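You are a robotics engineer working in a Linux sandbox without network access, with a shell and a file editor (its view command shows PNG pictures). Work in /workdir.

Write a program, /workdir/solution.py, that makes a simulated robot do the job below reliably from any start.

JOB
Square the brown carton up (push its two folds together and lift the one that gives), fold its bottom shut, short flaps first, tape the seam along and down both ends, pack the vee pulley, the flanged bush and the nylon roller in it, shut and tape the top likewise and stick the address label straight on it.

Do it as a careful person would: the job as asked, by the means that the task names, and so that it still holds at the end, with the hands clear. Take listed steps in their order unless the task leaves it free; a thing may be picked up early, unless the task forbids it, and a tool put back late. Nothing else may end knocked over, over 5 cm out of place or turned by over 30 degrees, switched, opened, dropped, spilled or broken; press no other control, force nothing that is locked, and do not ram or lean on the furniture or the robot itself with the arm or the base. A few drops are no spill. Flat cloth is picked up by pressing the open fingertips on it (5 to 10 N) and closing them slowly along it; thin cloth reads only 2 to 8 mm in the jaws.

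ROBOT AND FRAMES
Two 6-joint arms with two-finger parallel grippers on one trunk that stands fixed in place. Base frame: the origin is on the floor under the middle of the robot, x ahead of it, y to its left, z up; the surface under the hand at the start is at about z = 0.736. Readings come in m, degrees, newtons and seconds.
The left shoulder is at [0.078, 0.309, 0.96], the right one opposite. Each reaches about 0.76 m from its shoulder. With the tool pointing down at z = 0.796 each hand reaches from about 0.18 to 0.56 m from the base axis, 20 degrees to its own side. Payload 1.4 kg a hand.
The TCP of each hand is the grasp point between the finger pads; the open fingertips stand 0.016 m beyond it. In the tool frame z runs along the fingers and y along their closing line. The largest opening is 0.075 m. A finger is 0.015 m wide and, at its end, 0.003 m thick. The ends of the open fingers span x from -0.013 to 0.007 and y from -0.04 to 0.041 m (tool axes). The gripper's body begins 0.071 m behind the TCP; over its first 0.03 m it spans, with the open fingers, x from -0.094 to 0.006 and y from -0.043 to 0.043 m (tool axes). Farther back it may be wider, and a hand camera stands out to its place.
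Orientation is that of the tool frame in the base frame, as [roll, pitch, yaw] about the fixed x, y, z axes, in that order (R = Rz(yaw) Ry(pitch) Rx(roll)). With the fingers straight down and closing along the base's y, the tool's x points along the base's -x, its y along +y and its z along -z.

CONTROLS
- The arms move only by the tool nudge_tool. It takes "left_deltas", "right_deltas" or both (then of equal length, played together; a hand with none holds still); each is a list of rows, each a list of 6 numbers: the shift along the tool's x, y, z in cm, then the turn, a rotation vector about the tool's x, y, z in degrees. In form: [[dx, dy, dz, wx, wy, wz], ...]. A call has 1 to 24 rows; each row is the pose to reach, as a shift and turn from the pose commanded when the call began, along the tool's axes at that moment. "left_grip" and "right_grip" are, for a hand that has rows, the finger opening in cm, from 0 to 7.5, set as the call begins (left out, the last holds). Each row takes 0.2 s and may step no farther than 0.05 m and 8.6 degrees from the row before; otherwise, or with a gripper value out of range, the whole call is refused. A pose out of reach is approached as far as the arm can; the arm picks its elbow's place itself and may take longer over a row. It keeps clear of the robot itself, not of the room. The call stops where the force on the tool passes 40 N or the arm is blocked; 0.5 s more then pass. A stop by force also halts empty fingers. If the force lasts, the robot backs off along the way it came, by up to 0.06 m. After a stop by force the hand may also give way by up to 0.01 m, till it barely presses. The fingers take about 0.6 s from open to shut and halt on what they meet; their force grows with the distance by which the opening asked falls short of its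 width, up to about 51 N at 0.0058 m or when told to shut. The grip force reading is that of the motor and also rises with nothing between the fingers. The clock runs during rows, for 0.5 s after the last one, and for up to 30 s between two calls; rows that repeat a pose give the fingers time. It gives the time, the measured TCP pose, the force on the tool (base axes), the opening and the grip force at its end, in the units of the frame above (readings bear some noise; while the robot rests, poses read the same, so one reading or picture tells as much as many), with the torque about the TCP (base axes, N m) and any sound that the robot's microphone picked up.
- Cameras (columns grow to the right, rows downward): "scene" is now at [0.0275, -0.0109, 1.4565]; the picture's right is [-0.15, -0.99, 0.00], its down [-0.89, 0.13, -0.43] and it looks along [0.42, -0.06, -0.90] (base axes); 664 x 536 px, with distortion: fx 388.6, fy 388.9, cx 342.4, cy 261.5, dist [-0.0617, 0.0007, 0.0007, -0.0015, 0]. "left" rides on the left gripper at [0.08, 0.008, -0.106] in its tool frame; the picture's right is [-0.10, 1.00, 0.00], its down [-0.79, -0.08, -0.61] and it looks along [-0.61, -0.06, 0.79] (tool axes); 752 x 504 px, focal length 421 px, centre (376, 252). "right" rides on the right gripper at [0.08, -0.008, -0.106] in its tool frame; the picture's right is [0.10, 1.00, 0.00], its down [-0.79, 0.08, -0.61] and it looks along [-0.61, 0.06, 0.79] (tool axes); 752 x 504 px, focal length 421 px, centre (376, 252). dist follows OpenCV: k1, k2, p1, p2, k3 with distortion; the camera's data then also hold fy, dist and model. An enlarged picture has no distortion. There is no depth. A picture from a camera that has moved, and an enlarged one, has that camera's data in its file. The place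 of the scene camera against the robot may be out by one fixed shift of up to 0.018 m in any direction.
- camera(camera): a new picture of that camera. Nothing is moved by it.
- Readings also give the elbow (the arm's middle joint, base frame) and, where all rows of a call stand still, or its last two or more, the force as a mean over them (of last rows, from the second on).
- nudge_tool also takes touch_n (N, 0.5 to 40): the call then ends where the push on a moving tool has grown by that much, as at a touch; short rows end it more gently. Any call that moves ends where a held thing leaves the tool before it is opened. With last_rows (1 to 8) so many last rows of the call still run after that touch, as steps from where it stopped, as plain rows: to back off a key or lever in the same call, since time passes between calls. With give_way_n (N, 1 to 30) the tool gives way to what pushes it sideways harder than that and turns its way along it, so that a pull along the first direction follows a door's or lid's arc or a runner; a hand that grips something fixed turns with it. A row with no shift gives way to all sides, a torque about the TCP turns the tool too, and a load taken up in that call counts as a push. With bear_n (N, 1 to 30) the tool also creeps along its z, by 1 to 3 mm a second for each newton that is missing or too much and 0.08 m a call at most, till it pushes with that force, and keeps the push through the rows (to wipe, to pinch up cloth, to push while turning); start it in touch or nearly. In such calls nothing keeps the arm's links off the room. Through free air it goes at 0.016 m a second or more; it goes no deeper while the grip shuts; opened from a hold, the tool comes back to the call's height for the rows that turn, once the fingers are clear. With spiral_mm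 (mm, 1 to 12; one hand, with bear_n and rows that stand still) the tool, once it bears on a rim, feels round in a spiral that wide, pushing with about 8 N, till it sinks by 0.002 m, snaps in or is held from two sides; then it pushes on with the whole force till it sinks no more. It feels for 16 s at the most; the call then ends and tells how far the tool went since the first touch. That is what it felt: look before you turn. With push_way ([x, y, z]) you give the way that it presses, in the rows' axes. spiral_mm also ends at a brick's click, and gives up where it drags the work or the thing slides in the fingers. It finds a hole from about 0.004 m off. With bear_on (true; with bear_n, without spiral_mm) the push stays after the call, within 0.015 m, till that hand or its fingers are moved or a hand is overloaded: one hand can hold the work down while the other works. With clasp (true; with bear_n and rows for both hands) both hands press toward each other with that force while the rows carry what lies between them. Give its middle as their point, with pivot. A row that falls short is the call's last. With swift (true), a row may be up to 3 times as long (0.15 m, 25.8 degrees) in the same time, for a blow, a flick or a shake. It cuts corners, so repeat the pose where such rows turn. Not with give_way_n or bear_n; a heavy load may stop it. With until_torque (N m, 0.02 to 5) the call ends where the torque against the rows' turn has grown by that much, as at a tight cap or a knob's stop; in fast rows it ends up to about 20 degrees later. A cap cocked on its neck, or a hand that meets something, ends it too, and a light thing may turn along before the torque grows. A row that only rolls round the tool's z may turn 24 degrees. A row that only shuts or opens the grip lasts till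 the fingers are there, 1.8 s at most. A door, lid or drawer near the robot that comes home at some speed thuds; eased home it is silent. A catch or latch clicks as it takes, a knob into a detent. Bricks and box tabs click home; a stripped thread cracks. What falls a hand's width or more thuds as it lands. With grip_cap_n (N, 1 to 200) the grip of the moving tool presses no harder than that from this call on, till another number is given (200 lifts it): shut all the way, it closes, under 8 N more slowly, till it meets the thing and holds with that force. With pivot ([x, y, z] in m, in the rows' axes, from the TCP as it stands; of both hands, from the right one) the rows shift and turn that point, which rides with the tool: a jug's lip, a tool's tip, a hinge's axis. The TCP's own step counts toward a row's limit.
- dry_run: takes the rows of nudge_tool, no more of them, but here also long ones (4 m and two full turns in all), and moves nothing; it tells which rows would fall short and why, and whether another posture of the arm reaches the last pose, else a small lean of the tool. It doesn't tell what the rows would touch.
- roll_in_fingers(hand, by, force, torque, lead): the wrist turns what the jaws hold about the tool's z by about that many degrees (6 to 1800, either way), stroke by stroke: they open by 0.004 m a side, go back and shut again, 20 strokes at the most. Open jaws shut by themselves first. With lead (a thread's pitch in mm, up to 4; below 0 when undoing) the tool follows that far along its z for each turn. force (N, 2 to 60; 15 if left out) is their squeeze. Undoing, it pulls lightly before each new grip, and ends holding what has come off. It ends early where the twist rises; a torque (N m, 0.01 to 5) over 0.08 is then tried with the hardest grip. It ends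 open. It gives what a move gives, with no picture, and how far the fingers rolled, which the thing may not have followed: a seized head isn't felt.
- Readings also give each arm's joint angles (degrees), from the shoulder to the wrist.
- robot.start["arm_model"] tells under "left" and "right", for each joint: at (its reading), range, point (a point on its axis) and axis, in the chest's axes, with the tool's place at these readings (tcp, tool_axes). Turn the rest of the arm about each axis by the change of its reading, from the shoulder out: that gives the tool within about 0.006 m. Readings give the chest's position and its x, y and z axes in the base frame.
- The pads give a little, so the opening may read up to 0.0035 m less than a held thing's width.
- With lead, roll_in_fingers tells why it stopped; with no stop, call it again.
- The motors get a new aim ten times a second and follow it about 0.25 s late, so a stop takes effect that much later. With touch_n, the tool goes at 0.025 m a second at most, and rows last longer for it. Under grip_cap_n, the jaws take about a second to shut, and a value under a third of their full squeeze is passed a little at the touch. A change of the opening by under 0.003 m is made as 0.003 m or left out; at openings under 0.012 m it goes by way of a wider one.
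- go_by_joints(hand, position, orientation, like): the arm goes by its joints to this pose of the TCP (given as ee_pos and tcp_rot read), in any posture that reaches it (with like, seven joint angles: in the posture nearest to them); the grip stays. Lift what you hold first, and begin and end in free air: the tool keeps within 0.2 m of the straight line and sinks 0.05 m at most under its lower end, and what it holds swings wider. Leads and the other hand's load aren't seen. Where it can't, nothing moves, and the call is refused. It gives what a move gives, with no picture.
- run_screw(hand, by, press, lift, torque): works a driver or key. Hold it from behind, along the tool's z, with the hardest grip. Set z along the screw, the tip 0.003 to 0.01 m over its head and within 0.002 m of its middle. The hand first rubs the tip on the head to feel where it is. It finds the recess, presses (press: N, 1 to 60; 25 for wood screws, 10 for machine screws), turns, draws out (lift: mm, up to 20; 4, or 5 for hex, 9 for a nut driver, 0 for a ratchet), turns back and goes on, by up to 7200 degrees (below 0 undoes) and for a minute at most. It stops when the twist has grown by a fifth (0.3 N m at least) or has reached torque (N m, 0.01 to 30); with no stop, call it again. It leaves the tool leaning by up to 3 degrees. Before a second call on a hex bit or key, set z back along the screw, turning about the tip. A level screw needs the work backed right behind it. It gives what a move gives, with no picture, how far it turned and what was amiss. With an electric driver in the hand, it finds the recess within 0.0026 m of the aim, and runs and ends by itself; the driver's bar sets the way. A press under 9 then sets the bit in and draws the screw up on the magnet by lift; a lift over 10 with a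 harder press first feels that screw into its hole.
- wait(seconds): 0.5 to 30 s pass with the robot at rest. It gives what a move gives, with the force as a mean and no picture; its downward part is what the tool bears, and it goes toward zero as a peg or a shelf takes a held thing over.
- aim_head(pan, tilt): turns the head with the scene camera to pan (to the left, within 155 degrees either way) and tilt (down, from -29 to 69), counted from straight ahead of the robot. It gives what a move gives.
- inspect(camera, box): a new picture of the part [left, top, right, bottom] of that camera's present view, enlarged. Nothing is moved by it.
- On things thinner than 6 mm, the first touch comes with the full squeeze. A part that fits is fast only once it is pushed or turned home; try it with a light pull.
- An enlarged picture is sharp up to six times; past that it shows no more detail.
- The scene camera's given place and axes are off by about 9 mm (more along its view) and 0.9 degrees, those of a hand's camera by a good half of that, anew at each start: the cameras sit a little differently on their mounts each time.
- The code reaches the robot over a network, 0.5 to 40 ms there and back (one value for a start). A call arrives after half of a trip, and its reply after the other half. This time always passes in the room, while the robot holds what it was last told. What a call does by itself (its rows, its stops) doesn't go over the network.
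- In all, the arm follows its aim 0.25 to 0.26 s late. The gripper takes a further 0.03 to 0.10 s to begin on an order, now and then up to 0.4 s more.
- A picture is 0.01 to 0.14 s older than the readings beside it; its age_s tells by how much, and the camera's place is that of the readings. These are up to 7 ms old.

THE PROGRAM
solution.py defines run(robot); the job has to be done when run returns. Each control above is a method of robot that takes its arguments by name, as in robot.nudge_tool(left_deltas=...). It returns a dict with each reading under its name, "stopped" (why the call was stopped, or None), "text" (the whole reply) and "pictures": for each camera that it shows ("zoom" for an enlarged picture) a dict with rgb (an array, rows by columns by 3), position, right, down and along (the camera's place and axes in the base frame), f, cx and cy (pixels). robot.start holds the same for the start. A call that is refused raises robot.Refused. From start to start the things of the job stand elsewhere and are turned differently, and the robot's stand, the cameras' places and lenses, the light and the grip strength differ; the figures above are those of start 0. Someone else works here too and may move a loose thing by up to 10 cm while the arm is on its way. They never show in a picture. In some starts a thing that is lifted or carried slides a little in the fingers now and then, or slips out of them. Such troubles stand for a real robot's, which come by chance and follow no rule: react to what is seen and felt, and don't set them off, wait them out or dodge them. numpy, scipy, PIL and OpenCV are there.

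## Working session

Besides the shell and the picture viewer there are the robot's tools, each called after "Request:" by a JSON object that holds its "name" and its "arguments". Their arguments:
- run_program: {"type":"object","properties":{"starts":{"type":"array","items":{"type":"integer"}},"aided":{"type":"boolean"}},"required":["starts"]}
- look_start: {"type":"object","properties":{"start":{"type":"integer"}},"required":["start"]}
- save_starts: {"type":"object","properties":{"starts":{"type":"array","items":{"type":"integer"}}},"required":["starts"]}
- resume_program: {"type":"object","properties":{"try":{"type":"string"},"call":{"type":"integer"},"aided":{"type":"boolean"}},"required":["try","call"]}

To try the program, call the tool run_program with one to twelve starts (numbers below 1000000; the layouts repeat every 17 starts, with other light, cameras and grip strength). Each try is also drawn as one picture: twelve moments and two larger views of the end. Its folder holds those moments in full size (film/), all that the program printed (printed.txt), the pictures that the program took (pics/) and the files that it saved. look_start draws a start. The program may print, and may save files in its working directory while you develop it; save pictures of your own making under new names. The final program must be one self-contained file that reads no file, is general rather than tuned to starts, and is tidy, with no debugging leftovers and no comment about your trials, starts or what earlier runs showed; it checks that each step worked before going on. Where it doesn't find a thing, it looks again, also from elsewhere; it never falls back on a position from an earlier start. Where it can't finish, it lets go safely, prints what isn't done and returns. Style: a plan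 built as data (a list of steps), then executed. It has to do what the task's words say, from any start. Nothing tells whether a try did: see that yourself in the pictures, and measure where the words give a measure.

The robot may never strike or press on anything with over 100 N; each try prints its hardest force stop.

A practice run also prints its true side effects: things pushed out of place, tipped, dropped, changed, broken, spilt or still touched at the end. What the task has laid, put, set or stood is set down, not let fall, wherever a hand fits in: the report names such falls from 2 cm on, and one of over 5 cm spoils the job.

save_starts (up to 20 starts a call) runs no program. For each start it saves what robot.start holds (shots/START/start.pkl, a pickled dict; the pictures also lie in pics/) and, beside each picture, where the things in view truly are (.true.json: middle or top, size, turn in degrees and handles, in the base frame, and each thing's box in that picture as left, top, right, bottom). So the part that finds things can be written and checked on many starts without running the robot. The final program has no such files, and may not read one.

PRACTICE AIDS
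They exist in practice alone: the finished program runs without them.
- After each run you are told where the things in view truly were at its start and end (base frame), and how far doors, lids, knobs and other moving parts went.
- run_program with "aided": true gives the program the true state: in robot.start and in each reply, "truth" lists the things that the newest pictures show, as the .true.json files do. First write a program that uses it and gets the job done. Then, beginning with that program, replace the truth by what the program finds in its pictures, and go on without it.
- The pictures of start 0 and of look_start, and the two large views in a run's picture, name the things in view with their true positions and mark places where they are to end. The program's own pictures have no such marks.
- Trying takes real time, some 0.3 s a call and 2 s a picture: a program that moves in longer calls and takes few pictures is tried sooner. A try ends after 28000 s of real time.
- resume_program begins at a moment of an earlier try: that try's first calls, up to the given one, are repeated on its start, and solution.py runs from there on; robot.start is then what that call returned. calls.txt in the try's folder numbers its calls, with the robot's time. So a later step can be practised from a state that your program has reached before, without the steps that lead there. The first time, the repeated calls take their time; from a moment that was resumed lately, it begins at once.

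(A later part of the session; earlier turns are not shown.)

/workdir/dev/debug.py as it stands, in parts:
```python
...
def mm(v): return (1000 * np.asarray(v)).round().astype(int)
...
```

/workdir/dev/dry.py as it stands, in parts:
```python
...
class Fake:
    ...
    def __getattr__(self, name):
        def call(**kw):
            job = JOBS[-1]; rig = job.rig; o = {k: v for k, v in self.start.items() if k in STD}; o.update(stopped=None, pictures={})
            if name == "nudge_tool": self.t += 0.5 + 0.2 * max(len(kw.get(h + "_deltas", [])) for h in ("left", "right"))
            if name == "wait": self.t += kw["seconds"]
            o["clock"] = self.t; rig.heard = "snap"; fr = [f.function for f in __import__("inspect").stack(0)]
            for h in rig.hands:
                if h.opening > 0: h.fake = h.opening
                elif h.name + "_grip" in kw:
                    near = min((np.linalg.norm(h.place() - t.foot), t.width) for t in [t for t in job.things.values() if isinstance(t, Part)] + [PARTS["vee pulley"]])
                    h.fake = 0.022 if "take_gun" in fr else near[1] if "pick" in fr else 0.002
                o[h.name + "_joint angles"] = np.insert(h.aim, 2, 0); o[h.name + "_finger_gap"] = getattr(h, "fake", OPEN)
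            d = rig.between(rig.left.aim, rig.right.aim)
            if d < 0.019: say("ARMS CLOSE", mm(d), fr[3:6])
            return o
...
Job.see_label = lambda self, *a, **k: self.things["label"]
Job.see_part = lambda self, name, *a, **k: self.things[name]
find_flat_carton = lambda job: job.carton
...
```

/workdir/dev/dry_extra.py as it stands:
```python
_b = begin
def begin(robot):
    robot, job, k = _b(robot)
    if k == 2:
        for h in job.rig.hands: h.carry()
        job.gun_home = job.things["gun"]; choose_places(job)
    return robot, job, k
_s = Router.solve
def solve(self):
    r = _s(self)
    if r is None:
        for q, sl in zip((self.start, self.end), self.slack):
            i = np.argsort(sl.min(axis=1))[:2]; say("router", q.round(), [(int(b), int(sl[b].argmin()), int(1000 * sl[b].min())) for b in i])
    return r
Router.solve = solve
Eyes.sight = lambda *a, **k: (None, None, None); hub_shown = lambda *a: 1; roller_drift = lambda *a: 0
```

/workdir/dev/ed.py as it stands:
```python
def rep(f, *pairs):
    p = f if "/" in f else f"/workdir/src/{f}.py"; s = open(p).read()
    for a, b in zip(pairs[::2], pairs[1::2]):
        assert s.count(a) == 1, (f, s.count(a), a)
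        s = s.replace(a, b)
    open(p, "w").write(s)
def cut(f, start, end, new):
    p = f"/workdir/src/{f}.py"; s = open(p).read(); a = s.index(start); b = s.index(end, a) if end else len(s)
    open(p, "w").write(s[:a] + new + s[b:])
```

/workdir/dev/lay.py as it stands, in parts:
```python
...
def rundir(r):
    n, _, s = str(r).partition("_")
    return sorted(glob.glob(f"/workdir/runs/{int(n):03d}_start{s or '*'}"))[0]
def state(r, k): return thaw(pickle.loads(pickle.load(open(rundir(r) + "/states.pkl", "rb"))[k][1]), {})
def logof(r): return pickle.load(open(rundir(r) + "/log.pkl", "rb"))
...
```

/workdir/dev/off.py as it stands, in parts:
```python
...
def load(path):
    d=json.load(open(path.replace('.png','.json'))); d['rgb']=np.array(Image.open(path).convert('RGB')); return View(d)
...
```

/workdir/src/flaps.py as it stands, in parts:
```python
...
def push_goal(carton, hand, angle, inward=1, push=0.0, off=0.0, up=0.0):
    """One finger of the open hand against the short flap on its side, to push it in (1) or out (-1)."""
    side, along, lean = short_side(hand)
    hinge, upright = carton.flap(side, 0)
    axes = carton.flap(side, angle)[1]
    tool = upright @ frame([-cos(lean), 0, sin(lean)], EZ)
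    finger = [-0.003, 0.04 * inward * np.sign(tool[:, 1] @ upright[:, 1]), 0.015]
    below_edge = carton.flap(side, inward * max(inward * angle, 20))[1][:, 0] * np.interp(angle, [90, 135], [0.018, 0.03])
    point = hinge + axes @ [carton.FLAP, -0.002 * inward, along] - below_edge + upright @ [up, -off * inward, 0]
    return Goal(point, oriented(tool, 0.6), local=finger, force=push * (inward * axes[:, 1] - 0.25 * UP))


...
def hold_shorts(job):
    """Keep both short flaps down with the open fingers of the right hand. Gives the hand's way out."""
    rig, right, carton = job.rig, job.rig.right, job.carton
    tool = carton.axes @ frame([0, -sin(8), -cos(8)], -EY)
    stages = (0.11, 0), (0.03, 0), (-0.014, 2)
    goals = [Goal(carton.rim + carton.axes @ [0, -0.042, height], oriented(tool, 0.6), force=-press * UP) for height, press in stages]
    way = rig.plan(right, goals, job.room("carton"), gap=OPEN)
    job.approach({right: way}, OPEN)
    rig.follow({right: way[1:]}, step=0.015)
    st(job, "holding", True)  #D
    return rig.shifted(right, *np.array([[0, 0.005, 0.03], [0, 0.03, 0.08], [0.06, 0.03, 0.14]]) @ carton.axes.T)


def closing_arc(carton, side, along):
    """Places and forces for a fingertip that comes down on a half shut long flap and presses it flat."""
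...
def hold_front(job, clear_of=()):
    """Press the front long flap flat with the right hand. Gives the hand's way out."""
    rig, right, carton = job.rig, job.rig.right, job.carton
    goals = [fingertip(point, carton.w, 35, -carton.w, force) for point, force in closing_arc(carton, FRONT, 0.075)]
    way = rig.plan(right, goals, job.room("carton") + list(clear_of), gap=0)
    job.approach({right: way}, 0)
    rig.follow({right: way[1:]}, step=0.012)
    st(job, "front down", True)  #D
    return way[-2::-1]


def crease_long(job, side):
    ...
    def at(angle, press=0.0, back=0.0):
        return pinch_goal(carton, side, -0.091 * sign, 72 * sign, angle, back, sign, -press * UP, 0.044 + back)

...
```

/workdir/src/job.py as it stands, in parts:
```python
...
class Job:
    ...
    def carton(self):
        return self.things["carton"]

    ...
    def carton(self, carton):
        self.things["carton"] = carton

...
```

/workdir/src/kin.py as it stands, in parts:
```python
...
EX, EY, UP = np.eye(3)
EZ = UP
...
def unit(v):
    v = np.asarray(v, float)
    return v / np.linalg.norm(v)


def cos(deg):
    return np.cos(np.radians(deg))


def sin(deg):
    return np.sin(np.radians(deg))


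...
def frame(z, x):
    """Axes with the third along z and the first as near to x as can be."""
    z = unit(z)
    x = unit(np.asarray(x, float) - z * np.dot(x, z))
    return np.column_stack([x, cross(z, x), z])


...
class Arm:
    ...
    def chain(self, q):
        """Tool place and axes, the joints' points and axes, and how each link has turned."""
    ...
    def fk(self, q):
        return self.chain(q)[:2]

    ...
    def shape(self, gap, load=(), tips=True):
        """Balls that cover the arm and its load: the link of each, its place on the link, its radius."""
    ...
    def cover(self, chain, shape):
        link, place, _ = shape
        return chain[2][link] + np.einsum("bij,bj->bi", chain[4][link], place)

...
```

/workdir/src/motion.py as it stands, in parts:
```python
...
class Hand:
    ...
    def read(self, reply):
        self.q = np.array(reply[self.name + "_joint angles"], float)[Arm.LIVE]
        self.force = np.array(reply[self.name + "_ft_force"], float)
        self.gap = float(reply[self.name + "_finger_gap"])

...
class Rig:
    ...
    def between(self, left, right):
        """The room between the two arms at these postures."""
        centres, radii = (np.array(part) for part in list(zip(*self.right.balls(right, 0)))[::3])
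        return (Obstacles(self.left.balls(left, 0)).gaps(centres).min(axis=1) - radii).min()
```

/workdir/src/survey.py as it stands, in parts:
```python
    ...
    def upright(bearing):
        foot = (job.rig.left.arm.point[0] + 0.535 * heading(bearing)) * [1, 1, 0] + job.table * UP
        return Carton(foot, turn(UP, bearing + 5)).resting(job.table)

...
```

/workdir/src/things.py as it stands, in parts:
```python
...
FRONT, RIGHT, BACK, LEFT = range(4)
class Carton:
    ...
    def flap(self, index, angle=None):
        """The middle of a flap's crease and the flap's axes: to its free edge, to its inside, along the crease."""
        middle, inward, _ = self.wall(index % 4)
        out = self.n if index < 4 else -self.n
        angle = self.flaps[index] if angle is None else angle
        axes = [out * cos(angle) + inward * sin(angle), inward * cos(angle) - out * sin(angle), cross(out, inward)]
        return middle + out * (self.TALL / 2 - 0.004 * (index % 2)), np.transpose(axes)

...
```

```bash
cd /workdir && cat dev/sum.sh && N=14 dev/sum.sh 082; grep -h " turned \| stood " runs/082*/say.txt | cut -c1-150
```

```text
#!/bin/bash
# sum.sh FIRST [LAST]: failures and last step of runs
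for n in $(seq $1 ${2:-$1}); do for d in /workdir/runs/$(printf %03d $n)_start*; do echo "## $(basename $d): $(grep '==' $d/say.txt | tail -1)"
awk '/==/{s=$3} /FAILED/ || (/ ! / && !/heard.: .(rip|snap)/ && !(/left the tool/ && (s==8||s==18))){print " #" s " " $0}' $d/say.txt | cut -c1-${W:-170} | head -${N:-8}; done; done
## 082_start11: 376 == 14 open the top wide t=747
 #14 385 ! nudge_tool stopped=None {'left hand out of reach, approached as far as the arm can': 'row 2 (row 2: the arm would meet the other arm; short by 0.008 m and 1.0 
 #14 387 FAILED an arm fell short <- spread_flap push_short follow play
 #14 402 ! nudge_tool stopped=None {'left hand out of reach, approached as far as the arm can': 'row 3 (row 3: the arm would meet the other arm; short by 0.012 m and 1.0 
 #14 404 FAILED an arm fell short <- spread_flap push_short follow play
 #14 419 ! nudge_tool stopped=None {'left hand out of reach, approached as far as the arm can': 'row 3 (row 3: the arm would meet the other arm; short by 0.012 m and 1.0 
 #14 421 FAILED an arm fell short <- spread_flap push_short follow play
## 082_start13: 660 == 25 end t=1346
## 082_start7: 632 == 25 end t=1289
## 082_start8: 662 == 25 end t=1359
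 #17 451 FAILED the fingers missed the nylon roller <- pack pick
172 turned [ 0.439 -0.113  0.886] az=-46 nz=18 th=65 [  0   0 -10   0] gaps 0 3 lag [-1 -2 -2] [1 4 0]
173 stood [ 0.467 -0.086  0.859] az=-45 nz=1 th=66 [ 0 -1  9  0] gaps 0 3 lag [-1 -2 -2] [ -1 -10   0]
186 turned [ 0.422 -0.132  0.893] az=-49 nz=21 th=66 [  0   0 -12   0] gaps 0 2 lag [ 0 -1  0] [ 0  2 -2]
187 stood [ 0.456 -0.103  0.868] az=-48 nz=2 th=66 [ 0 -1 10  0] gaps 0 2 lag [ 0 -1  0] [  1 -10   2]
172 turned [ 0.406 -0.135  0.885] az=-48 nz=21 th=66 [  0   0 -12   0] gaps 0 3 lag [0 0 3] [-1  4 -4]
173 stood [ 0.441 -0.107  0.86 ] az=-48 nz=2 th=67 [ 0 -1 10  0] gaps 0 3 lag [0 0 3] [ 2 -9  1]
174 turned [ 0.397 -0.15   0.904] az=-50 nz=18 th=43 [ 0  0 -9  0] gaps 0 3 lag [ 0 -1  1] [ 0  3 -3]
175 stood [ 0.428 -0.124  0.874] az=-50 nz=176 th=134 [ 0  0  2 -1] gaps 0 3 lag [ 0 -1  1] [ -1 -11   0]
```

```bash
cd /workdir && grep -A14 "== 14" runs/082_start11/say.txt | cut -c1-220; grep -B8 -A12 "missed the nylon" runs/082_start8/say.txt | cut -c1-170; cat > /tmp/t2.py <<'EOF'
exec(open('/workdir/dev/lay.py').read())
DRY=True
for r in sys.argv[1:]:
    S=pickle.load(open(rundir(r)+'/states.pkl','rb')); job=state(r,2); rig=job.rig; true={h:h.arm for h in rig.hands}; out={}
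    for n,name,kw,x in logof(r):
        if name!='nudge_tool': continue
        k=max(i for i in S if S[i][0]<n); d=[]
        for stated in (0,1):
            for h in rig.hands: h.read(x); h.opening=h.gap; h.arm=h.stated if stated else true[h]
            d.append(rig.between(rig.left.q,rig.right.q))
        if k not in out or d[1]<out[k][2]: out[k]=(n,*d)
    print(r,' '.join(f"#{k}@{n}:{mm(a)}/{mm(b)}" for k,(n,a,b) in out.items() if min(a,b)<0.05))
EOF
python3 /tmp/t2.py 82_11 82_7 82_8 82_13 78_15
```

```text
376 == 14 open the top wide t=747
378 see carton a=0.99 s=0.99 [ 0.447 -0.065  0.79 ] az=-35 nz=0 th=90 [0 0 0 0] err [-13   1   8] 0.3 th -1 fl [-1  1  0 -1]
385 ! nudge_tool stopped=None {'left hand out of reach, approached as far as the arm can': 'row 2 (row 2: the arm would meet the other arm; short by 0.008 m and 1.0 degrees)'}
386 at failure [ 0.461 -0.065  0.782] az=-35 nz=0 th=91 [1 0 0 1] gaps 75 3 lag [-1  0  0] [1 1 0]
387 FAILED an arm fell short <- spread_flap push_short follow play
396 see carton a=0.99 s=0.98 [ 0.448 -0.065  0.79 ] az=-35 nz=0 th=90 [0 0 0 0] err [-13   0   8] -0.1 th -1 fl [-1  0  0 -1]
402 ! nudge_tool stopped=None {'left hand out of reach, approached as far as the arm can': 'row 3 (row 3: the arm would meet the other arm; short by 0.012 m and 1.0 degrees)'}
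403 at failure [ 0.463 -0.065  0.783] az=-36 nz=0 th=91 [1 0 0 1] gaps 75 3 lag [-1  0  0] [1 0 0]
404 FAILED an arm fell short <- spread_flap push_short follow play
413 see carton a=1.00 s=0.98 [ 0.45  -0.064  0.79 ] az=-35 nz=0 th=90 [0 0 0 0] err [-14   1   8] 0.5 th -1 fl [-1  0  0 -1]
419 ! nudge_tool stopped=None {'left hand out of reach, approached as far as the arm can': 'row 3 (row 3: the arm would meet the other arm; short by 0.012 m and 1.0 degrees)'}
420 at failure [ 0.464 -0.064  0.782] az=-36 nz=0 th=91 [1 0 0 1] gaps 75 3 lag [-1  0 -1] [1 0 0]
421 FAILED an arm fell short <- spread_flap push_short follow play
438 see carton a=0.97 s=0.97 [ 0.421 -0.083  0.799] az=-40 nz=0 th=90 [  0   0   0 -60] err [1 1 4] 1.3 th -2 fl [-1  0  0  2]
440 see flanged bush a=0.79 s=0.31 [ 0.423 -0.086  0.756] 0 err [0 2] -0.0
440 == 17 pack the nylon roller t=901
442 see carton a=0.97 s=0.97 [ 0.421 -0.083  0.799] az=-40 nz=0 th=90 [  0   0   0 -60] err [1 1 4] 1.3 th -2 fl [-1  0  0  2]
444 see nylon roller a=0.98 s=0.58 [0.343 0.302 0.749] 0 err [ 1 -1] -0.0
448 see nylon roller a=0.96 s=0.69 [0.336 0.302 0.749] 0 err [-6 -1] -0.0
450 gap 0.0
450 at failure [ 0.42  -0.083  0.795] az=-42 nz=0 th=92 [  1   0   0 -62] gaps 0 75 lag [1 1 2] [1 0 0]
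451 FAILED the fingers missed the nylon roller <- pack pick
460 see carton a=0.97 s=0.97 [ 0.421 -0.083  0.799] az=-40 nz=0 th=90 [  0   0   0 -60] err [1 1 4] 1.3 th -2 fl [-1  0  0  2]
462 see nylon roller a=0.98 s=0.65 [0.303 0.238 0.749] 0 err [2 0] -0.0
466 see nylon roller a=0.96 s=0.65 [0.297 0.238 0.749] 0 err [-4  0] -0.0
468 gap 0.0429
471 nylon roller [0.383, -0.055, 0.769] tilt 0 [-47  -3 -26]
472 nylon roller [0.383, -0.055, 0.769] tilt 0 [-47  -3 -26]
477 see carton a=0.97 s=0.97 [ 0.421 -0.083  0.799] az=-40 nz=0 th=90 [  0   0   0 -60] err [1 1 4] 1.3 th -2 fl [-1  0  0  2]
479 see nylon roller a=0.99 s=0.75 [ 0.385 -0.053  0.756] 0 err [2 2] 0.0
479 == 18 fold the top's short flaps t=954
481 see carton a=0.97 s=0.97 [ 0.421 -0.083  0.799] az=-40 nz=0 th=90 [  0   0   0 -60] err [1 1 4] 1.3 th -2 fl [-1  0  0  2]
488 pushed [ 0.415 -0.078  0.795] az=-42 nz=0 th=92 [  1  -1   0 135] gaps 75 3 lag [-37   3  -9] [ 4 -1 -1]
489 clamped [ 0.414 -0.077  0.795] az=-42 nz=0 th=92 [  1  -1   0 135] gaps 41 3 lag [-5 -2 -9] [ 5 -1 -1]
82_11 #6@186:54/46 #8@226:21/23 #9@259:21/32 #11@299:29/17 #14@405:15/2
82_7 #8@225:22/24 #9@254:19/21 #11@294:33/37 #14@386:32/38 #18@468:20/22 #19@490:19/20 #21@530:34/36 #23@618:39/44
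82_8 #6@187:42/41 #8@228:21/21 #9@258:21/14 #11@297:28/22 #14@390:32/21 #18@491:26/20 #19@521:20/15 #21@560:31/23 #23@647:42/36
82_13 #6@199:60/50 #8@240:22/24 #9@273:19/23 #11@313:29/22 #14@405:30/25 #18@489:25/19 #19@519:23/26 #21@559:30/23 #23@647:39/27
78_15 #6@183:48/45 #8@219:21/23 #9@239:20/26 #11@277:32/21 #14@371:31/31 #18@449:23/24 #19@497:14/19
```

```bash
cd /workdir && cat > dev/t_near.py <<'EOF'
"""t_near.py RUN_START ... : least room between the arms per step (true/stated), and the parts"""
exec(open('/workdir/dev/lay.py').read())
DRY=True
def near(rig):
    out=[]
    for h in rig.hands:
        sh=h.arm.shape(h.opening); out.append((h.arm.cover(h.arm.chain(h.q),sh),sh))
    (a,sa),(b,sb)=out; D=np.linalg.norm(a[:,None]-b,axis=2)-sa[2][:,None]-sb[2]; i,j=np.unravel_index(D.argmin(),D.shape)
    loc=lambda h,c,l:(l,*mm((c-h.arm.fk(h.q)[0])@h.arm.fk(h.q)[1]))
    return D.min(),loc(rig.left,a[i],sa[0][i]),loc(rig.right,b[j],sb[0][j]),unit(b[j]-a[i])
for r in [a for a in sys.argv[1:] if a!='v']:
    S=pickle.load(open(rundir(r)+'/states.pkl','rb')); job=state(r,max(S)); rig=job.rig; true={h:h.arm for h in rig.hands}; out={}
    for n,name,kw,x in logof(r):
        if name!='nudge_tool': continue
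        k=max(i for i in S if S[i][0]<n); d=[]
        for stated in (0,1):
            for h in rig.hands: h.read(x); h.opening=h.gap; h.arm=h.stated if stated else true[h]
            d.append(near(rig))
        if 'v' in sys.argv and d[1][0]<0.028: print(r,k,n,mm(d[0][0]),mm(d[1][0]),np.array(d[1][1]),np.array(d[1][2]),(d[1][3]@job.upright.axes).round(1),mm([h.gap for h in rig.hands]))
        if k not in out or d[1][0]<out[k][2]: out[k]=(n,d[0][0],d[1][0])
    print(r,' '.join(f"#{k}@{n}:{mm(a)}/{mm(b)}" for k,(n,a,b) in out.items() if min(a,b)<0.04))
EOF
python3 dev/t_near.py 82_11 82_8 v | grep -v "^82_11 14 4"
```

```text
82_11 8 226 21 23 [   3  -51   70 -166] [  5 -40  61 -52] [ 0.9  0.2 -0.4] [24 75]
82_11 8 227 29 27 [   3  -51   70 -166] [  5  -6  61 -52] [ 0.9 -0.3  0.2] [24 75]
82_11 11 299 29 17 [  5 -78 -26 -56] [  5 -44  30 -72] [ 1.  -0.1 -0. ] [40  0]
82_11 14 383 23 11 [   3  -55   69 -166] [   3  -54   12 -239] [ 0.8 -0.5 -0.2] [0 3]
82_11 14 384 22 10 [   3  -55   69 -166] [   3  -54   12 -239] [ 0.8 -0.5 -0.2] [75  3]
82_11 14 385 17 5 [   3  -54   69 -166] [   3  -54   12 -239] [ 0.8 -0.6 -0. ] [75  3]
82_11 14 388 16 4 [   3  -55   69 -166] [   3  -54   12 -239] [ 0.8 -0.6  0. ] [75  3]
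82_11 14 389 17 5 [   3  -55   69 -166] [   3  -54   12 -239] [ 0.8 -0.6  0. ] [75 23]
82_11 #8@226:21/23 #9@259:21/32 #11@299:29/17 #14@405:15/2
82_8 8 228 21 21 [   3  -50   70 -166] [  5 -40  60 -52] [ 0.9  0.2 -0.3] [23 75]
82_8 8 229 31 25 [   3  -50   70 -166] [  5 -40  60 -52] [0.9 0.1 0.5] [23 75]
82_8 9 258 21 14 [ 5  0  3 10] [  5  -6  60 -52] [0.7 0.6 0.4] [ 3 75]
82_8 11 297 28 22 [  5 -78 -26 -56] [  5 -44  30 -72] [ 1.  -0.2 -0. ] [40  0]
82_8 14 389 33 22 [   3  -51   70 -166] [   3  -52   11 -239] [ 0.9 -0.4 -0.2] [0 3]
82_8 14 390 32 21 [   3  -51   70 -166] [   3  -52   11 -239] [ 0.9 -0.4 -0.2] [75  3]
82_8 18 490 21 22 [   3  -51   70 -166] [  5 -40  60 -52] [ 0.9  0.2 -0.4] [41 75]
82_8 18 491 26 20 [   3  -51   70 -166] [  5 -40  60 -52] [0.9 0.2 0.4] [41 75]
82_8 19 521 20 15 [  5 -22   3 -16] [  5  -6  60 -52] [ 1.   0.2 -0.2] [ 3 75]
82_8 21 560 31 23 [  5 -78 -26 -56] [  5 -44  30 -72] [ 0.9 -0.4 -0.1] [40  1]
82_8 #8@228:21/21 #9@258:21/14 #11@297:28/22 #14@390:32/21 #18@491:26/20 #19@521:20/15 #21@560:31/23 #23@647:42/36
```

```bash
cd /workdir && cat > /tmp/e7.py <<'EOF'
exec(open('/workdir/dev/ed.py').read())
rep('flaps', '''    tool = upright @ frame([-cos(lean), 0, sin(lean)], EZ)
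''', '''    tool = carton.flap(side, 3 * inward - 9 if side == LEFT else 0)[1] @ frame([-cos(lean), 0, sin(lean)], EZ)
''', '''to push it in (1) or out (-1)."""''', '''to push it in (1) or out (-1). The left hand leans clear of the right."""''',
'frame([0, -sin(8), -cos(8)], -EY)', 'frame([-sin(5), -sin(8), -cos(8)], -EY)', '-0.091 * sign', '-0.094 * sign', 'closing_arc(carton, FRONT, 0.075)', 'closing_arc(carton, FRONT, 0.083)')
EOF
python3 /tmp/e7.py; sed -i 's/if d < 0.019: say/if d < 0.03: say/' dev/dry.py; python3 dev/dry.py 82_11:8 82_8:8 2>&1 | cut -c1-1500; python3 dev/build.py
```

```text
Could not tape the bottom: an arm has not arrived.
82_11:8 sim 322 cpu 3 #8 | #9 | plan right in hold_shorts: miss 0 depth -82 off 22 | #10 | #11 | FAILED an arm has not arrived <- tape_seam run_gun approach travel | FAILED an arm has not arrived <- tape_seam run_gun approach travel | FAILED an arm has not arrived <- tape_seam run_gun approach travel
Traceback (most recent call last):
  File "/workdir/dev/dry.py", line 39, in <module>
    ARG = a.split(":")[0], int(a.split(":")[1]); LOG.clear(); t = time.time(); f = Fake(); run(f)
                                                                                           ~~~^^^
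  File "src", line 2447, in run
  File "src", line 2356, in run
  File "src", line 2342, in attempt
  File "src", line 2193, in pack
  File "src", line 2104, in pick
  File "src", line 1281, in spot_part
  File "src", line 1069, in spotted
AttributeError: 'NoneType' object has no attribute 'sample'
```

```bash
cd /workdir && sed -i 's/^Job.see_part = lambda/Hand.lags = lambda *a: False\nJob.see_part = Job.spot_part = lambda/' dev/dry.py && python3 dev/dry.py 82_11:8 82_8:8 2>&1 | cut -c1-1500; python3 dev/build.py
```

```text
82_11:8 sim 700 cpu 9 #8 | #9 | plan right in hold_shorts: miss 0 depth -82 off 22 | #10 | #11 | ARMS CLOSE 28 ['follow', 'roll', 'run_gun'] | #12 | #13 | plan left in clasp_ways: miss 0 depth -16 off 25 | #14 | #15 | #16 | #17 | #18 | #19 | #20 | #21 | ARMS CLOSE 24 ['follow', 'roll', 'run_gun'] | ARMS CLOSE 27 ['follow', 'run_gun', 'tape_seam'] | #22 | #23 | label shift [0 0 0] | aside 0 | #24
82_8:8 sim 841 cpu 12 #8 | #9 | plan right in hold_shorts: miss 0 depth -100 off 24 | #10 | #11 | ARMS CLOSE 26 ['follow', 'roll', 'run_gun'] | plan left in hold_aside: miss 2 depth 4 off 54 | FAILED the left hand has no room or no reach <- tape_seam run_gun hold_aside plan | ARMS CLOSE 26 ['follow', 'back_off', 'attempt'] | ARMS CLOSE 29 ['back_off', 'attempt', 'run'] | ARMS CLOSE 25 ['follow', 'roll', 'run_gun'] | #12 | #13 | plan left in clasp_ways: miss 0 depth -38 off 26 | #14 | #15 | #16 | #17 | #18 | #19 | #20 | #21 | plan left in hold_aside: miss 0 depth -7 off 44 | ARMS CLOSE 10 ['follow', 'roll', 'run_gun'] | ARMS CLOSE 11 ['follow', 'roll', 'run_gun'] | #22 | #23 | label shift [ 0.   -0.03  0.  ] | aside 0 | #24
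```

Request:
{"name": "run_program", "arguments": {"starts": [11,14,15,16], "aided": true}}

```text
start 11: the program ran to its end; ended at 1325 s after 690 calls; force stops 0; side effects: none; picture: runs/083_start11/film.png
truly, at the start (base frame, m): brown carton middle [0.49, -0.152, 0.734], turned -104.0 degrees; vee pulley middle [0.536, 0.012, 0.747], turned -84.0 degrees; brown carton inside top [0.45, -0.142, 0.811], turned -104.0 degrees; flanged bush middle [0.382, 0.175, 0.748], turned -149.0 degrees; nylon roller middle [0.461, 0.062, 0.749], turned 162.0 degrees; address label middle [0.643, 0.116, 0.808], turned -96.0 degrees; brown carton back bottom flap middle [0.371, -0.277, 0.743], turned to 0.0 degrees (shut 90.0, open 0.0); brown carton front bottom flap middle [0.407, -0.132, 0.734], turned to 0.0 degrees (shut 90.0, open 0.0); brown carton left bottom flap middle [0.417, -0.103, 0.741], turned to 0.0 degrees (shut 90.0, open 0.0); brown carton back wall middle [0.455, -0.298, 0.743], turned to 178.0 degrees (shut 90.0, open 0.0); brown carton left wall middle [0.498, -0.123, 0.741], turned to 2.0 degrees (shut 90.0, open 0.0); brown carton back top flap middle [0.539, -0.318, 0.743], turned to 0.0 degrees (shut 90.0, open 0.0); brown carton front top flap middle [0.574, -0.172, 0.734], turned to 0.0 degrees (shut 90.0, open 0.0); brown carton left top flap middle [0.578, -0.142, 0.741], turned to 0.0 degrees (shut 90.0, open 0.0); top nut middle [0.468, 0.51, 0.74], turned 90.0 degrees; die spring middle [0.573, 0.47, 0.758], turned -90.0 degrees
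truly, at the end (base frame, m): brown carton middle [0.422, -0.118, 0.783], turned 146.0 degrees; nylon roller middle [0.427, -0.029, 0.756], turned 177.0 degrees; address label middle [0.483, -0.025, 0.832], turned -126.0 degrees; top nut middle [0.468, 0.51, 0.74], turned 90.0 degrees; red tape gun middle [0.527, -0.519, 0.762], turned 5.0 degrees; backing plate middle [0.563, 0.59, 0.743], turned -93.0 degrees
truly, parts that move: brown carton back bottom flap turns from 90 (shut) to 0 (open) degrees: 0 at the start, -16.6 to 90.5 on the way, 90 at the end; brown carton front bottom flap turns from 90 (shut) to 0 (open) degrees: 0 at the start, -0.3 to 90.7 on the way, 90 at the end; brown carton left bottom flap turns from 90 (shut) to 0 (open) degrees: 0 at the start, -3.7 to 158.2 on the way, 89.7 at the end; brown carton back wall turns from 90 (shut) to 0 (open) degrees: 178 at the start, 45 to 178 on the way, 92.3 at the end; brown carton left wall turns from 90 (shut) to 0 (open) degrees: 2 at the start, 2 to 135 on the way, 87.7 at the end; brown carton back top flap turns from 90 (shut) to 0 (open) degrees: 0 at the start, -1.2 to 90.3 on the way, 90.3 at the end; brown carton front top flap turns from 90 (shut) to 0 (open) degrees: 0 at the start, -0.9 to 90.4 on the way, 90.2 at the end; brown carton left top flap turns from 90 (shut) to 0 (open) degrees: 0 at the start, -1.6 to 142.8 on the way, 90 at the end

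start 14: the program ran to its end; ended at 1453 s after 760 calls; force stops 0; side effects: none; picture: runs/083_start14/film.png
truly, at the start (base frame, m): brown carton middle [0.435, -0.175, 0.739], turned -84.0 degrees; vee pulley middle [0.313, 0.13, 0.752], turned -100.0 degrees; brown carton inside top [0.393, -0.18, 0.816], turned -84.0 degrees; flanged bush middle [0.455, 0.051, 0.753], turned 112.0 degrees; nylon roller middle [0.555, -0.031, 0.754], turned 145.0 degrees; address label middle [0.486, 0.188, 0.813], turned -100.0 degrees; brown carton left bottom flap middle [0.349, -0.154, 0.746], turned to 0.0 degrees (shut 90.0, open 0.0); label feeder middle [0.519, 0.183, 0.775], turned -100.0 degrees; brown carton front bottom flap middle [0.349, -0.185, 0.739], turned to 0.0 degrees (shut 90.0, open 0.0); brown carton left wall middle [0.431, -0.146, 0.746], turned to 2.0 degrees (shut 90.0, open 0.0); brown carton back bottom flap middle [0.365, -0.334, 0.749], turned to 0.0 degrees (shut 90.0, open 0.0); brown carton back wall middle [0.45, -0.325, 0.749], turned to 178.0 degrees (shut 90.0, open 0.0); brown carton left top flap middle [0.513, -0.137, 0.746], turned to 0.0 degrees (shut 90.0, open 0.0); brown carton front top flap middle [0.52, -0.166, 0.739], turned to 0.0 degrees (shut 90.0, open 0.0); brown carton back top flap middle [0.536, -0.315, 0.749], turned to 0.0 degrees (shut 90.0, open 0.0); die spring middle [0.441, 0.486, 0.763], turned -84.0 degrees
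truly, at the end (base frame, m): brown carton middle [0.457, -0.036, 0.788], turned 157.0 degrees; address label middle [0.532, 0.094, 0.77], turned 163.0 degrees; die spring middle [0.441, 0.486, 0.763], turned -84.0 degrees; label feeder middle [0.519, 0.183, 0.775], turned -100.0 degrees; brown carton right top flap middle [0.422, 0.062, 0.832], turned to 90.0 degrees (shut 90.0, open 0.0); brown carton right wall middle [0.387, 0.077, 0.788], turned to 89.1 degrees (shut 90.0, open 0.0); brown carton back top flap middle [0.5, 0.071, 0.836], turned to 90.3 degrees (shut 90.0, open 0.0)
truly, parts that move: brown carton left bottom flap turns from 90 (shut) to 0 (open) degrees: 0 at the start, -5.9 to 158 on the way, 89.7 at the end; brown carton front bottom flap turns from 90 (shut) to 0 (open) degrees: 0 at the start, -0.7 to 90.8 on the way, 90.1 at the end; brown carton left wall turns from 90 (shut) to 0 (open) degrees: 2 at the start, 2 to 135 on the way, 89.1 at the end; brown carton back bottom flap turns from 90 (shut) to 0 (open) degrees: 0 at the start, -20.2 to 90.6 on the way, 90 at the end; brown carton back wall turns from 90 (shut) to 0 (open) degrees: 178 at the start, 45 to 178 on the way, 90.9 at the end; brown carton left top flap turns from 90 (shut) to 0 (open) degrees: 0 at the start, -1.2 to 139.8 on the way, 90 at the end; brown carton front top flap turns from 90 (shut) to 0 (open) degrees: 0 at the start, -1 to 90.3 on the way, 90.3 at the end; brown carton back top flap turns from 90 (shut) to 0 (open) degrees: 0 at the start, -0.5 to 90.3 on the way, 90.3 at the end
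Could not stick the label on: the label is not to be seen.

start 15: the program ran to its end; ended at 1432 s after 711 calls; force stops 0; side effects: none; picture: runs/083_start15/film.png
truly, at the start (base frame, m): brown carton middle [0.494, -0.17, 0.75], turned -57.0 degrees; vee pulley middle [0.344, -0.015, 0.763], turned 47.0 degrees; brown carton inside top [0.459, -0.193, 0.827], turned -57.0 degrees; flanged bush middle [0.392, 0.083, 0.764], turned 37.0 degrees; nylon roller middle [0.347, 0.16, 0.765], turned 145.0 degrees; address label middle [0.556, 0.063, 0.824], turned -102.0 degrees; brown carton left bottom flap middle [0.409, -0.189, 0.757], turned to 0.0 degrees (shut 90.0, open 0.0); top nut middle [0.378, 0.483, 0.756], turned 93.0 degrees; brown carton front bottom flap middle [0.422, -0.217, 0.75], turned to 0.0 degrees (shut 90.0, open 0.0); die spring middle [0.485, 0.448, 0.774], turned -87.0 degrees; brown carton left wall middle [0.478, -0.145, 0.757], turned to 2.0 degrees (shut 90.0, open 0.0); brown carton back bottom flap middle [0.504, -0.343, 0.76], turned to 0.0 degrees (shut 90.0, open 0.0); strip guide middle [0.347, 0.637, 0.754], turned -81.0 degrees; backing plate middle [0.47, 0.567, 0.759], turned -90.0 degrees; brown carton back wall middle [0.576, -0.296, 0.76], turned to 178.0 degrees (shut 90.0, open 0.0); brown carton left top flap middle [0.547, -0.1, 0.757], turned to 0.0 degrees (shut 90.0, open 0.0)
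truly, at the end (base frame, m): brown carton middle [0.358, -0.169, 0.799], turned 133.0 degrees; nylon roller middle [0.376, -0.085, 0.772], turned 125.0 degrees; address label middle [0.437, -0.088, 0.849], turned -134.0 degrees; red tape gun middle [0.533, -0.6, 0.778], turned 27.0 degrees; brown carton front top flap middle [0.386, -0.143, 0.847], turned to 90.2 degrees (shut 90.0, open 0.0); brown carton left top flap middle [0.457, -0.166, 0.843], turned to 89.9 degrees (shut 90.0, open 0.0)
truly, parts that move: brown carton left bottom flap turns from 90 (shut) to 0 (open) degrees: 0 at the start, -5.1 to 158.8 on the way, 89.7 at the end; brown carton front bottom flap turns from 90 (shut) to 0 (open) degrees: 0 at the start, 0 to 90.4 on the way, 90 at the end; brown carton left wall turns from 90 (shut) to 0 (open) degrees: 2 at the start, 2 to 135 on the way, 87.4 at the end; brown carton back bottom flap turns from 90 (shut) to 0 (open) degrees: 0 at the start, -28.2 to 90.5 on the way, 90 at the end; brown carton back wall turns from 90 (shut) to 0 (open) degrees: 178 at the start, 45 to 178 on the way, 92.6 at the end; brown carton left top flap turns from 90 (shut) to 0 (open) degrees: 0 at the start, -0.9 to 139.8 on the way, 89.9 at the end; brown carton front top flap turns from 90 (shut) to 0 (open) degrees: 0 at the start, -3.5 to 90.4 on the way, 90.2 at the end; brown carton back top flap turns from 90 (shut) to 0 (open) degrees: 0 at the start, -1.7 to 90.2 on the way, 90.1 at the end

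start 16: the program ran to its end; ended at 1314 s after 665 calls; force stops 0; side effects: none; picture: runs/083_start16/film.png
truly, at the start (base frame, m): vee pulley middle [0.353, -0.112, 0.76], turned -144.0 degrees; brown carton inside top [0.488, -0.235, 0.824], turned -132.0 degrees; flanged bush middle [0.542, 0.141, 0.761], turned 5.0 degrees; nylon roller middle [0.394, 0.21, 0.762], turned 155.0 degrees; address label middle [0.629, 0.028, 0.821], turned -103.0 degrees; brown carton back bottom flap middle [0.355, -0.318, 0.757], turned to 0.0 degrees (shut 90.0, open 0.0); brown carton front bottom flap middle [0.455, -0.206, 0.748], turned to 0.0 degrees (shut 90.0, open 0.0); brown carton left bottom flap middle [0.478, -0.186, 0.754], turned to 0.0 degrees (shut 90.0, open 0.0); brown carton back wall middle [0.419, -0.375, 0.757], turned to 178.0 degrees (shut 90.0, open 0.0); brown carton left wall middle [0.539, -0.241, 0.754], turned to 2.0 degrees (shut 90.0, open 0.0); label feeder middle [0.662, 0.021, 0.783], turned -103.0 degrees; die spring middle [0.524, 0.406, 0.771], turned -91.0 degrees; brown carton back top flap middle [0.484, -0.433, 0.757], turned to 0.0 degrees (shut 90.0, open 0.0); top nut middle [0.42, 0.449, 0.753], turned 89.0 degrees; brown carton front top flap middle [0.584, -0.321, 0.748], turned to 0.0 degrees (shut 90.0, open 0.0); brown carton left top flap middle [0.601, -0.296, 0.754], turned to 0.0 degrees (shut 90.0, open 0.0)
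truly, at the end (base frame, m): brown carton middle [0.394, -0.192, 0.796], turned 140.0 degrees; vee pulley middle [0.494, -0.179, 0.767], turned -128.0 degrees; nylon roller middle [0.408, -0.107, 0.769], turned 132.0 degrees; address label middle [0.464, -0.107, 0.847], turned -129.0 degrees; die spring middle [0.524, 0.406, 0.771], turned -91.0 degrees; red tape gun middle [0.513, -0.667, 0.775], turned -15.0 degrees; brown carton front top flap middle [0.418, -0.163, 0.844], turned to 90.2 degrees (shut 90.0, open 0.0)
truly, parts that move: brown carton back bottom flap turns from 90 (shut) to 0 (open) degrees: 0 at the start, -18.1 to 90.6 on the way, 90 at the end; brown carton front bottom flap turns from 90 (shut) to 0 (open) degrees: 0 at the start, 0 to 90.7 on the way, 90 at the end; brown carton left bottom flap turns from 90 (shut) to 0 (open) degrees: 0 at the start, -4.3 to 158.4 on the way, 89.7 at the end; brown carton back wall turns from 90 (shut) to 0 (open) degrees: 178 at the start, 45 to 178 on the way, 91.4 at the end; brown carton left wall turns from 90 (shut) to 0 (open) degrees: 2 at the start, 2 to 135 on the way, 88.6 at the end; brown carton back top flap turns from 90 (shut) to 0 (open) degrees: 0 at the start, -0.4 to 89 on the way, 89 at the end; brown carton front top flap turns from 90 (shut) to 0 (open) degrees: 0 at the start, -1.5 to 90.3 on the way, 90.2 at the end; brown carton left top flap turns from 90 (shut) to 0 (open) degrees: 0 at the start, -1.1 to 139.8 on the way, 89.9 at the end
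```

```bash
cd /workdir && N=14 dev/sum.sh 083; python3 dev/t_near.py 83_11 83_14 83_15 83_16
```

```text
## 083_start11: 688 == 25 end t=1323
 #2 105 FAILED the fingers missed the nylon roller <- make_room put_aside pick
 #11 318 ! nudge_tool stopped=stopped in row 11 (right hand): the held thing left the tool; the commanded pose is now th {}
 #11 321 FAILED an arm was stopped <- tape_seam run_gun approach travel follow play
## 083_start14: 641 == 23 stick the label on t=1253
 #17 459 FAILED the fingers missed the nylon roller <- pack pick
 #23 678 FAILED the label is not to be seen <- stick_label clear_feeder look first_that_works
 #23 717 FAILED the label is not to be seen <- stick_label clear_feeder look first_that_works
 #23 756 FAILED the label is not to be seen <- stick_label clear_feeder look first_that_works
## 083_start15: 709 == 25 end t=1429
## 083_start16: 663 == 25 end t=1311
 #16 414 FAILED the fingers missed the flanged bush <- pack pick
83_11 #9@264:25/31 #11@360:28/19 #14@444:36/25 #19@548:30/35 #21@588:33/21 #23@675:40/31
83_14 #8@239:42/38 #9@272:26/21 #11@312:31/26 #14@397:37/33 #18@497:43/38 #19@527:30/24 #21@567:34/29
83_15 #8@248:39/41 #9@288:28/31 #11@354:31/21 #14@447:37/30 #18@530:41/39 #19@559:25/26 #21@608:34/23 #23@696:39/33
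83_16 #9@241:24/31 #11@281:30/25 #14@374:35/32 #19@514:29/36 #21@554:34/28 #23@650:36/27
```

```bash
cd /workdir && grep -A22 "== 23" runs/083_start14/say.txt | cut -c1-200; grep -B8 -A12 "^321 FAILED" runs/083_start11/say.txt | cut -c1-200; grep -A16 "== 21" runs/083_start16/say.txt | cut -c1-200
```

```text
641 == 23 stick the label on t=1253
643 see carton a=0.99 s=0.98 [0.483 0.03  0.789] az=-24 nz=0 th=90 [90 90 90 90] err [-3 -5  0] -1.1 th -1 fl [0 0 0 0]
645 see label a=0.40 s=0.12 [0.49  0.182 0.739] -101 err [-42  88] 5.9
648 see label a=0.19 s=0.11 [0.476 0.189 0.739] -85 err [-56  95] 21.6
654 see label a=0.14 s=0.14 [0.46  0.181 0.739] 49 err [-72  87] -23.9
660 see label a=0.00 s=0.00 [0.8   0.3   0.739] -40 err [268 206] -23.0
665 see label a=0.00 s=0.00 [0.8   0.3   0.739] -40 err [268 206] -23.0
670 see label a=0.00 s=0.00 [0.8   0.3   0.739] -40 err [268 206] -23.0
675 see label a=0.00 s=0.00 [0.8   0.3   0.739] -40 err [268 206] -23.0
677 at failure [0.486 0.035 0.788] az=-23 nz=0 th=91 [90 90 90 90] gaps 0 75 lag [ 0 -2 -1] [ 0 -2  2]
678 FAILED the label is not to be seen <- stick_label clear_feeder look first_that_works
682 see carton a=0.98 s=0.98 [0.483 0.03  0.789] az=-24 nz=0 th=90 [90 90 90 90] err [-3 -5  0] -1.1 th -1 fl [0 0 0 0]
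684 see label a=0.40 s=0.12 [0.49  0.183 0.739] 78 err [-42  89] 5.1
687 see label a=1.00 s=0.00 [0.366 0.261 0.739] -50 err [-166  167] -32.8
693 see label a=0.16 s=0.14 [0.467 0.179 0.739] -65 err [-65  85] 42.2
699 see label a=0.00 s=0.00 [0.8   0.3   0.739] -40 err [268 206] -23.0
704 see label a=0.00 s=0.00 [0.8   0.3   0.739] -40 err [268 206] -23.0
709 see label a=0.00 s=0.00 [0.8   0.3   0.739] -40 err [268 206] -23.0
714 see label a=0.00 s=0.00 [0.8   0.3   0.739] -40 err [268 206] -23.0
716 at failure [0.486 0.035 0.788] az=-23 nz=0 th=91 [90 90 90 90] gaps 0 75 lag [ 0 -1  0] [-1  0  3]
717 FAILED the label is not to be seen <- stick_label clear_feeder look first_that_works
721 see carton a=0.98 s=0.98 [0.483 0.03  0.789] az=-24 nz=0 th=90 [90 90 90 90] err [-3 -5  0] -1.1 th -1 fl [0 0 0 0]
723 see label a=0.40 s=0.12 [0.49  0.182 0.739] -101 err [-42  88] 6.3
301 front down [ 0.466 -0.07   0.857] az=-33 nz=0 th=88 [91 96 42 96] gaps 30 0 lag [2 1 3] [-13 -21 -40]
304 both down [ 0.466 -0.07   0.857] az=-33 nz=0 th=88 [91 96 89 96] gaps 40 0 lag [-26  -2 -40] [-13 -21 -40]
307 shut [ 0.464 -0.072  0.857] az=-32 nz=0 th=88 [91 96 90 98] gaps 40 0 lag [-51   6 -69] [-1 -2 -1]
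309 see carton a=0.99 s=0.73 [ 0.45  -0.069  0.862] az=-32 nz=0 th=87 [90 90 90 90] err [-14   2   6] -0.1 th -1 fl [-1 -6  0 -8]
311 see gun a=0.88 s=0.93 [ 0.466 -0.505  0.739] 46 err [-11   1] -1.1
316 gun taken gap 21.8 roller [ 320 -228 -129] true [ 297 -347 -273] F [-0.  0. -6.] [ 0.464 -0.072  0.857] az=-33 nz=0 th=89 [91 96 90 99]
318 ! nudge_tool stopped=stopped in row 11 (right hand): the held thing left the tool; the commanded pose is now th {}
320 at failure [ 0.468 -0.076  0.857] az=-33 nz=0 th=88 [83 96 79 96] gaps 40 0 lag [-1 -1 -4] [0 1 0]
321 FAILED an arm was stopped <- tape_seam run_gun approach travel follow play
330 see gun a=0.89 s=0.93 [ 0.672 -0.436  0.739] 60
332 see gun a=0.87 s=0.93 [ 0.672 -0.436  0.739] 60
332 plan right in take_gun: miss 1 depth -21 off 22
337 gun taken gap 21.8 roller [ 417 -386 -223] true [ 349 -127 -247] F [-5. -1. -4.] [ 0.466 -0.072  0.857] az=-33 nz=0 th=87 [54 96 53 96]
339 gun laid gap 21.8 roller [ 193 -574 -231] true [ 203 -327 -281] F [ 0. -1.  2.] [ 0.466 -0.072  0.857] az=-33 nz=0 th=87 [54 96 53 96]
345 see gun a=0.86 s=0.93 [ 0.468 -0.503  0.739] 45 err [-11   2] -1.5
347 see carton a=0.90 s=0.98 [ 0.452 -0.07   0.862] az=-33 nz=0 th=87 [90 90 90 90]
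349 clasped [ 0.466 -0.071  0.857] az=-33 nz=1 th=87 [54 96 53 96] gaps 0 0 lag [ -6 -37  14] [ 4 30 30]
350 down [ 0.466 -0.067  0.858] az=-36 nz=1 th=87 [54 96 53 96] gaps 0 0 lag [-12 -46   7] [ 3 32 31]
355 see carton a=0.90 s=0.98 [ 0.452 -0.067  0.862] az=-36 nz=0 th=87 [90 90 90 90]
357 front down [ 0.464 -0.071  0.857] az=-37 nz=0 th=88 [90 96 53 96] gaps 0 0 lag [-2 -1 -1] [-15 -34 -41]
360 both down [ 0.463 -0.071  0.857] az=-37 nz=0 th=88 [90 96 90 96] gaps 40 0 lag [-31   7 -40] [-15 -34 -41]
545 == 21 tape the top t=1080
547 see gun a=0.88 s=0.92 [ 0.415 -0.586  0.752] 33 err [1 9] -0.6
549 see carton a=0.98 s=0.97 [ 0.436 -0.079  0.801] az=-41 nz=0 th=90 [56 85 37 85]
551 front down [ 0.446 -0.085  0.796] az=-42 nz=0 th=91 [90 90 36 90] gaps 30 0 lag [0 1 1] [-16 -30 -37]
554 both down [ 0.446 -0.085  0.796] az=-42 nz=0 th=91 [90 90 88 90] gaps 40 0 lag [-30 -10 -39] [-16 -30 -37]
557 shut [ 0.446 -0.085  0.796] az=-42 nz=0 th=91 [90 90 88 90] gaps 40 0 lag [-60  -7 -66] [0 0 0]
559 see carton a=0.98 s=0.71 [ 0.436 -0.078  0.801] az=-41 nz=0 th=90 [90 90 90 90] err [-10   7   5] 1.4 th -1 fl [0 0 2 0]
561 see gun a=0.89 s=0.92 [ 0.415 -0.586  0.752] 34
566 gun taken gap 21.8 roller [ 400 -273  -55] true [ 375 -380 -195] F [-1.  1. -5.] [ 0.446 -0.085  0.796] az=-42 nz=0 th=91 [90 90 88 90]
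569 gun ready gap 21.8 roller [148   0 -45] true [147   2 -39] F [ 3.  1. -4.] [ 0.446 -0.085  0.796] az=-42 nz=0 th=91 [90 90 88 90]
573 drift seen [148   2 -44] FK [148   0 -45] true [147   2 -39] [0.89 0.74 0.91]
574 ! nudge_tool stopped=None {'heard': 'rip, rip'}
575 ! nudge_tool stopped=None {'heard': 'rip, rip, rip'}
575 gun far end gap 21.8 roller [ 34 -10   5] true [33 -9 15] F [2. 2. 2.] [ 0.446 -0.085  0.796] az=-42 nz=0 th=91 [90 90 89 90]
580 drift seen [35 -8  7] FK [ 33 -10   5] true [33 -9 15] [0.88 0.73 0.89]
581 ! nudge_tool stopped=None {'heard': 'rip, rip, rip'}
582 ! nudge_tool stopped=None {'heard': 'rip, rip, rip, rip'}
```

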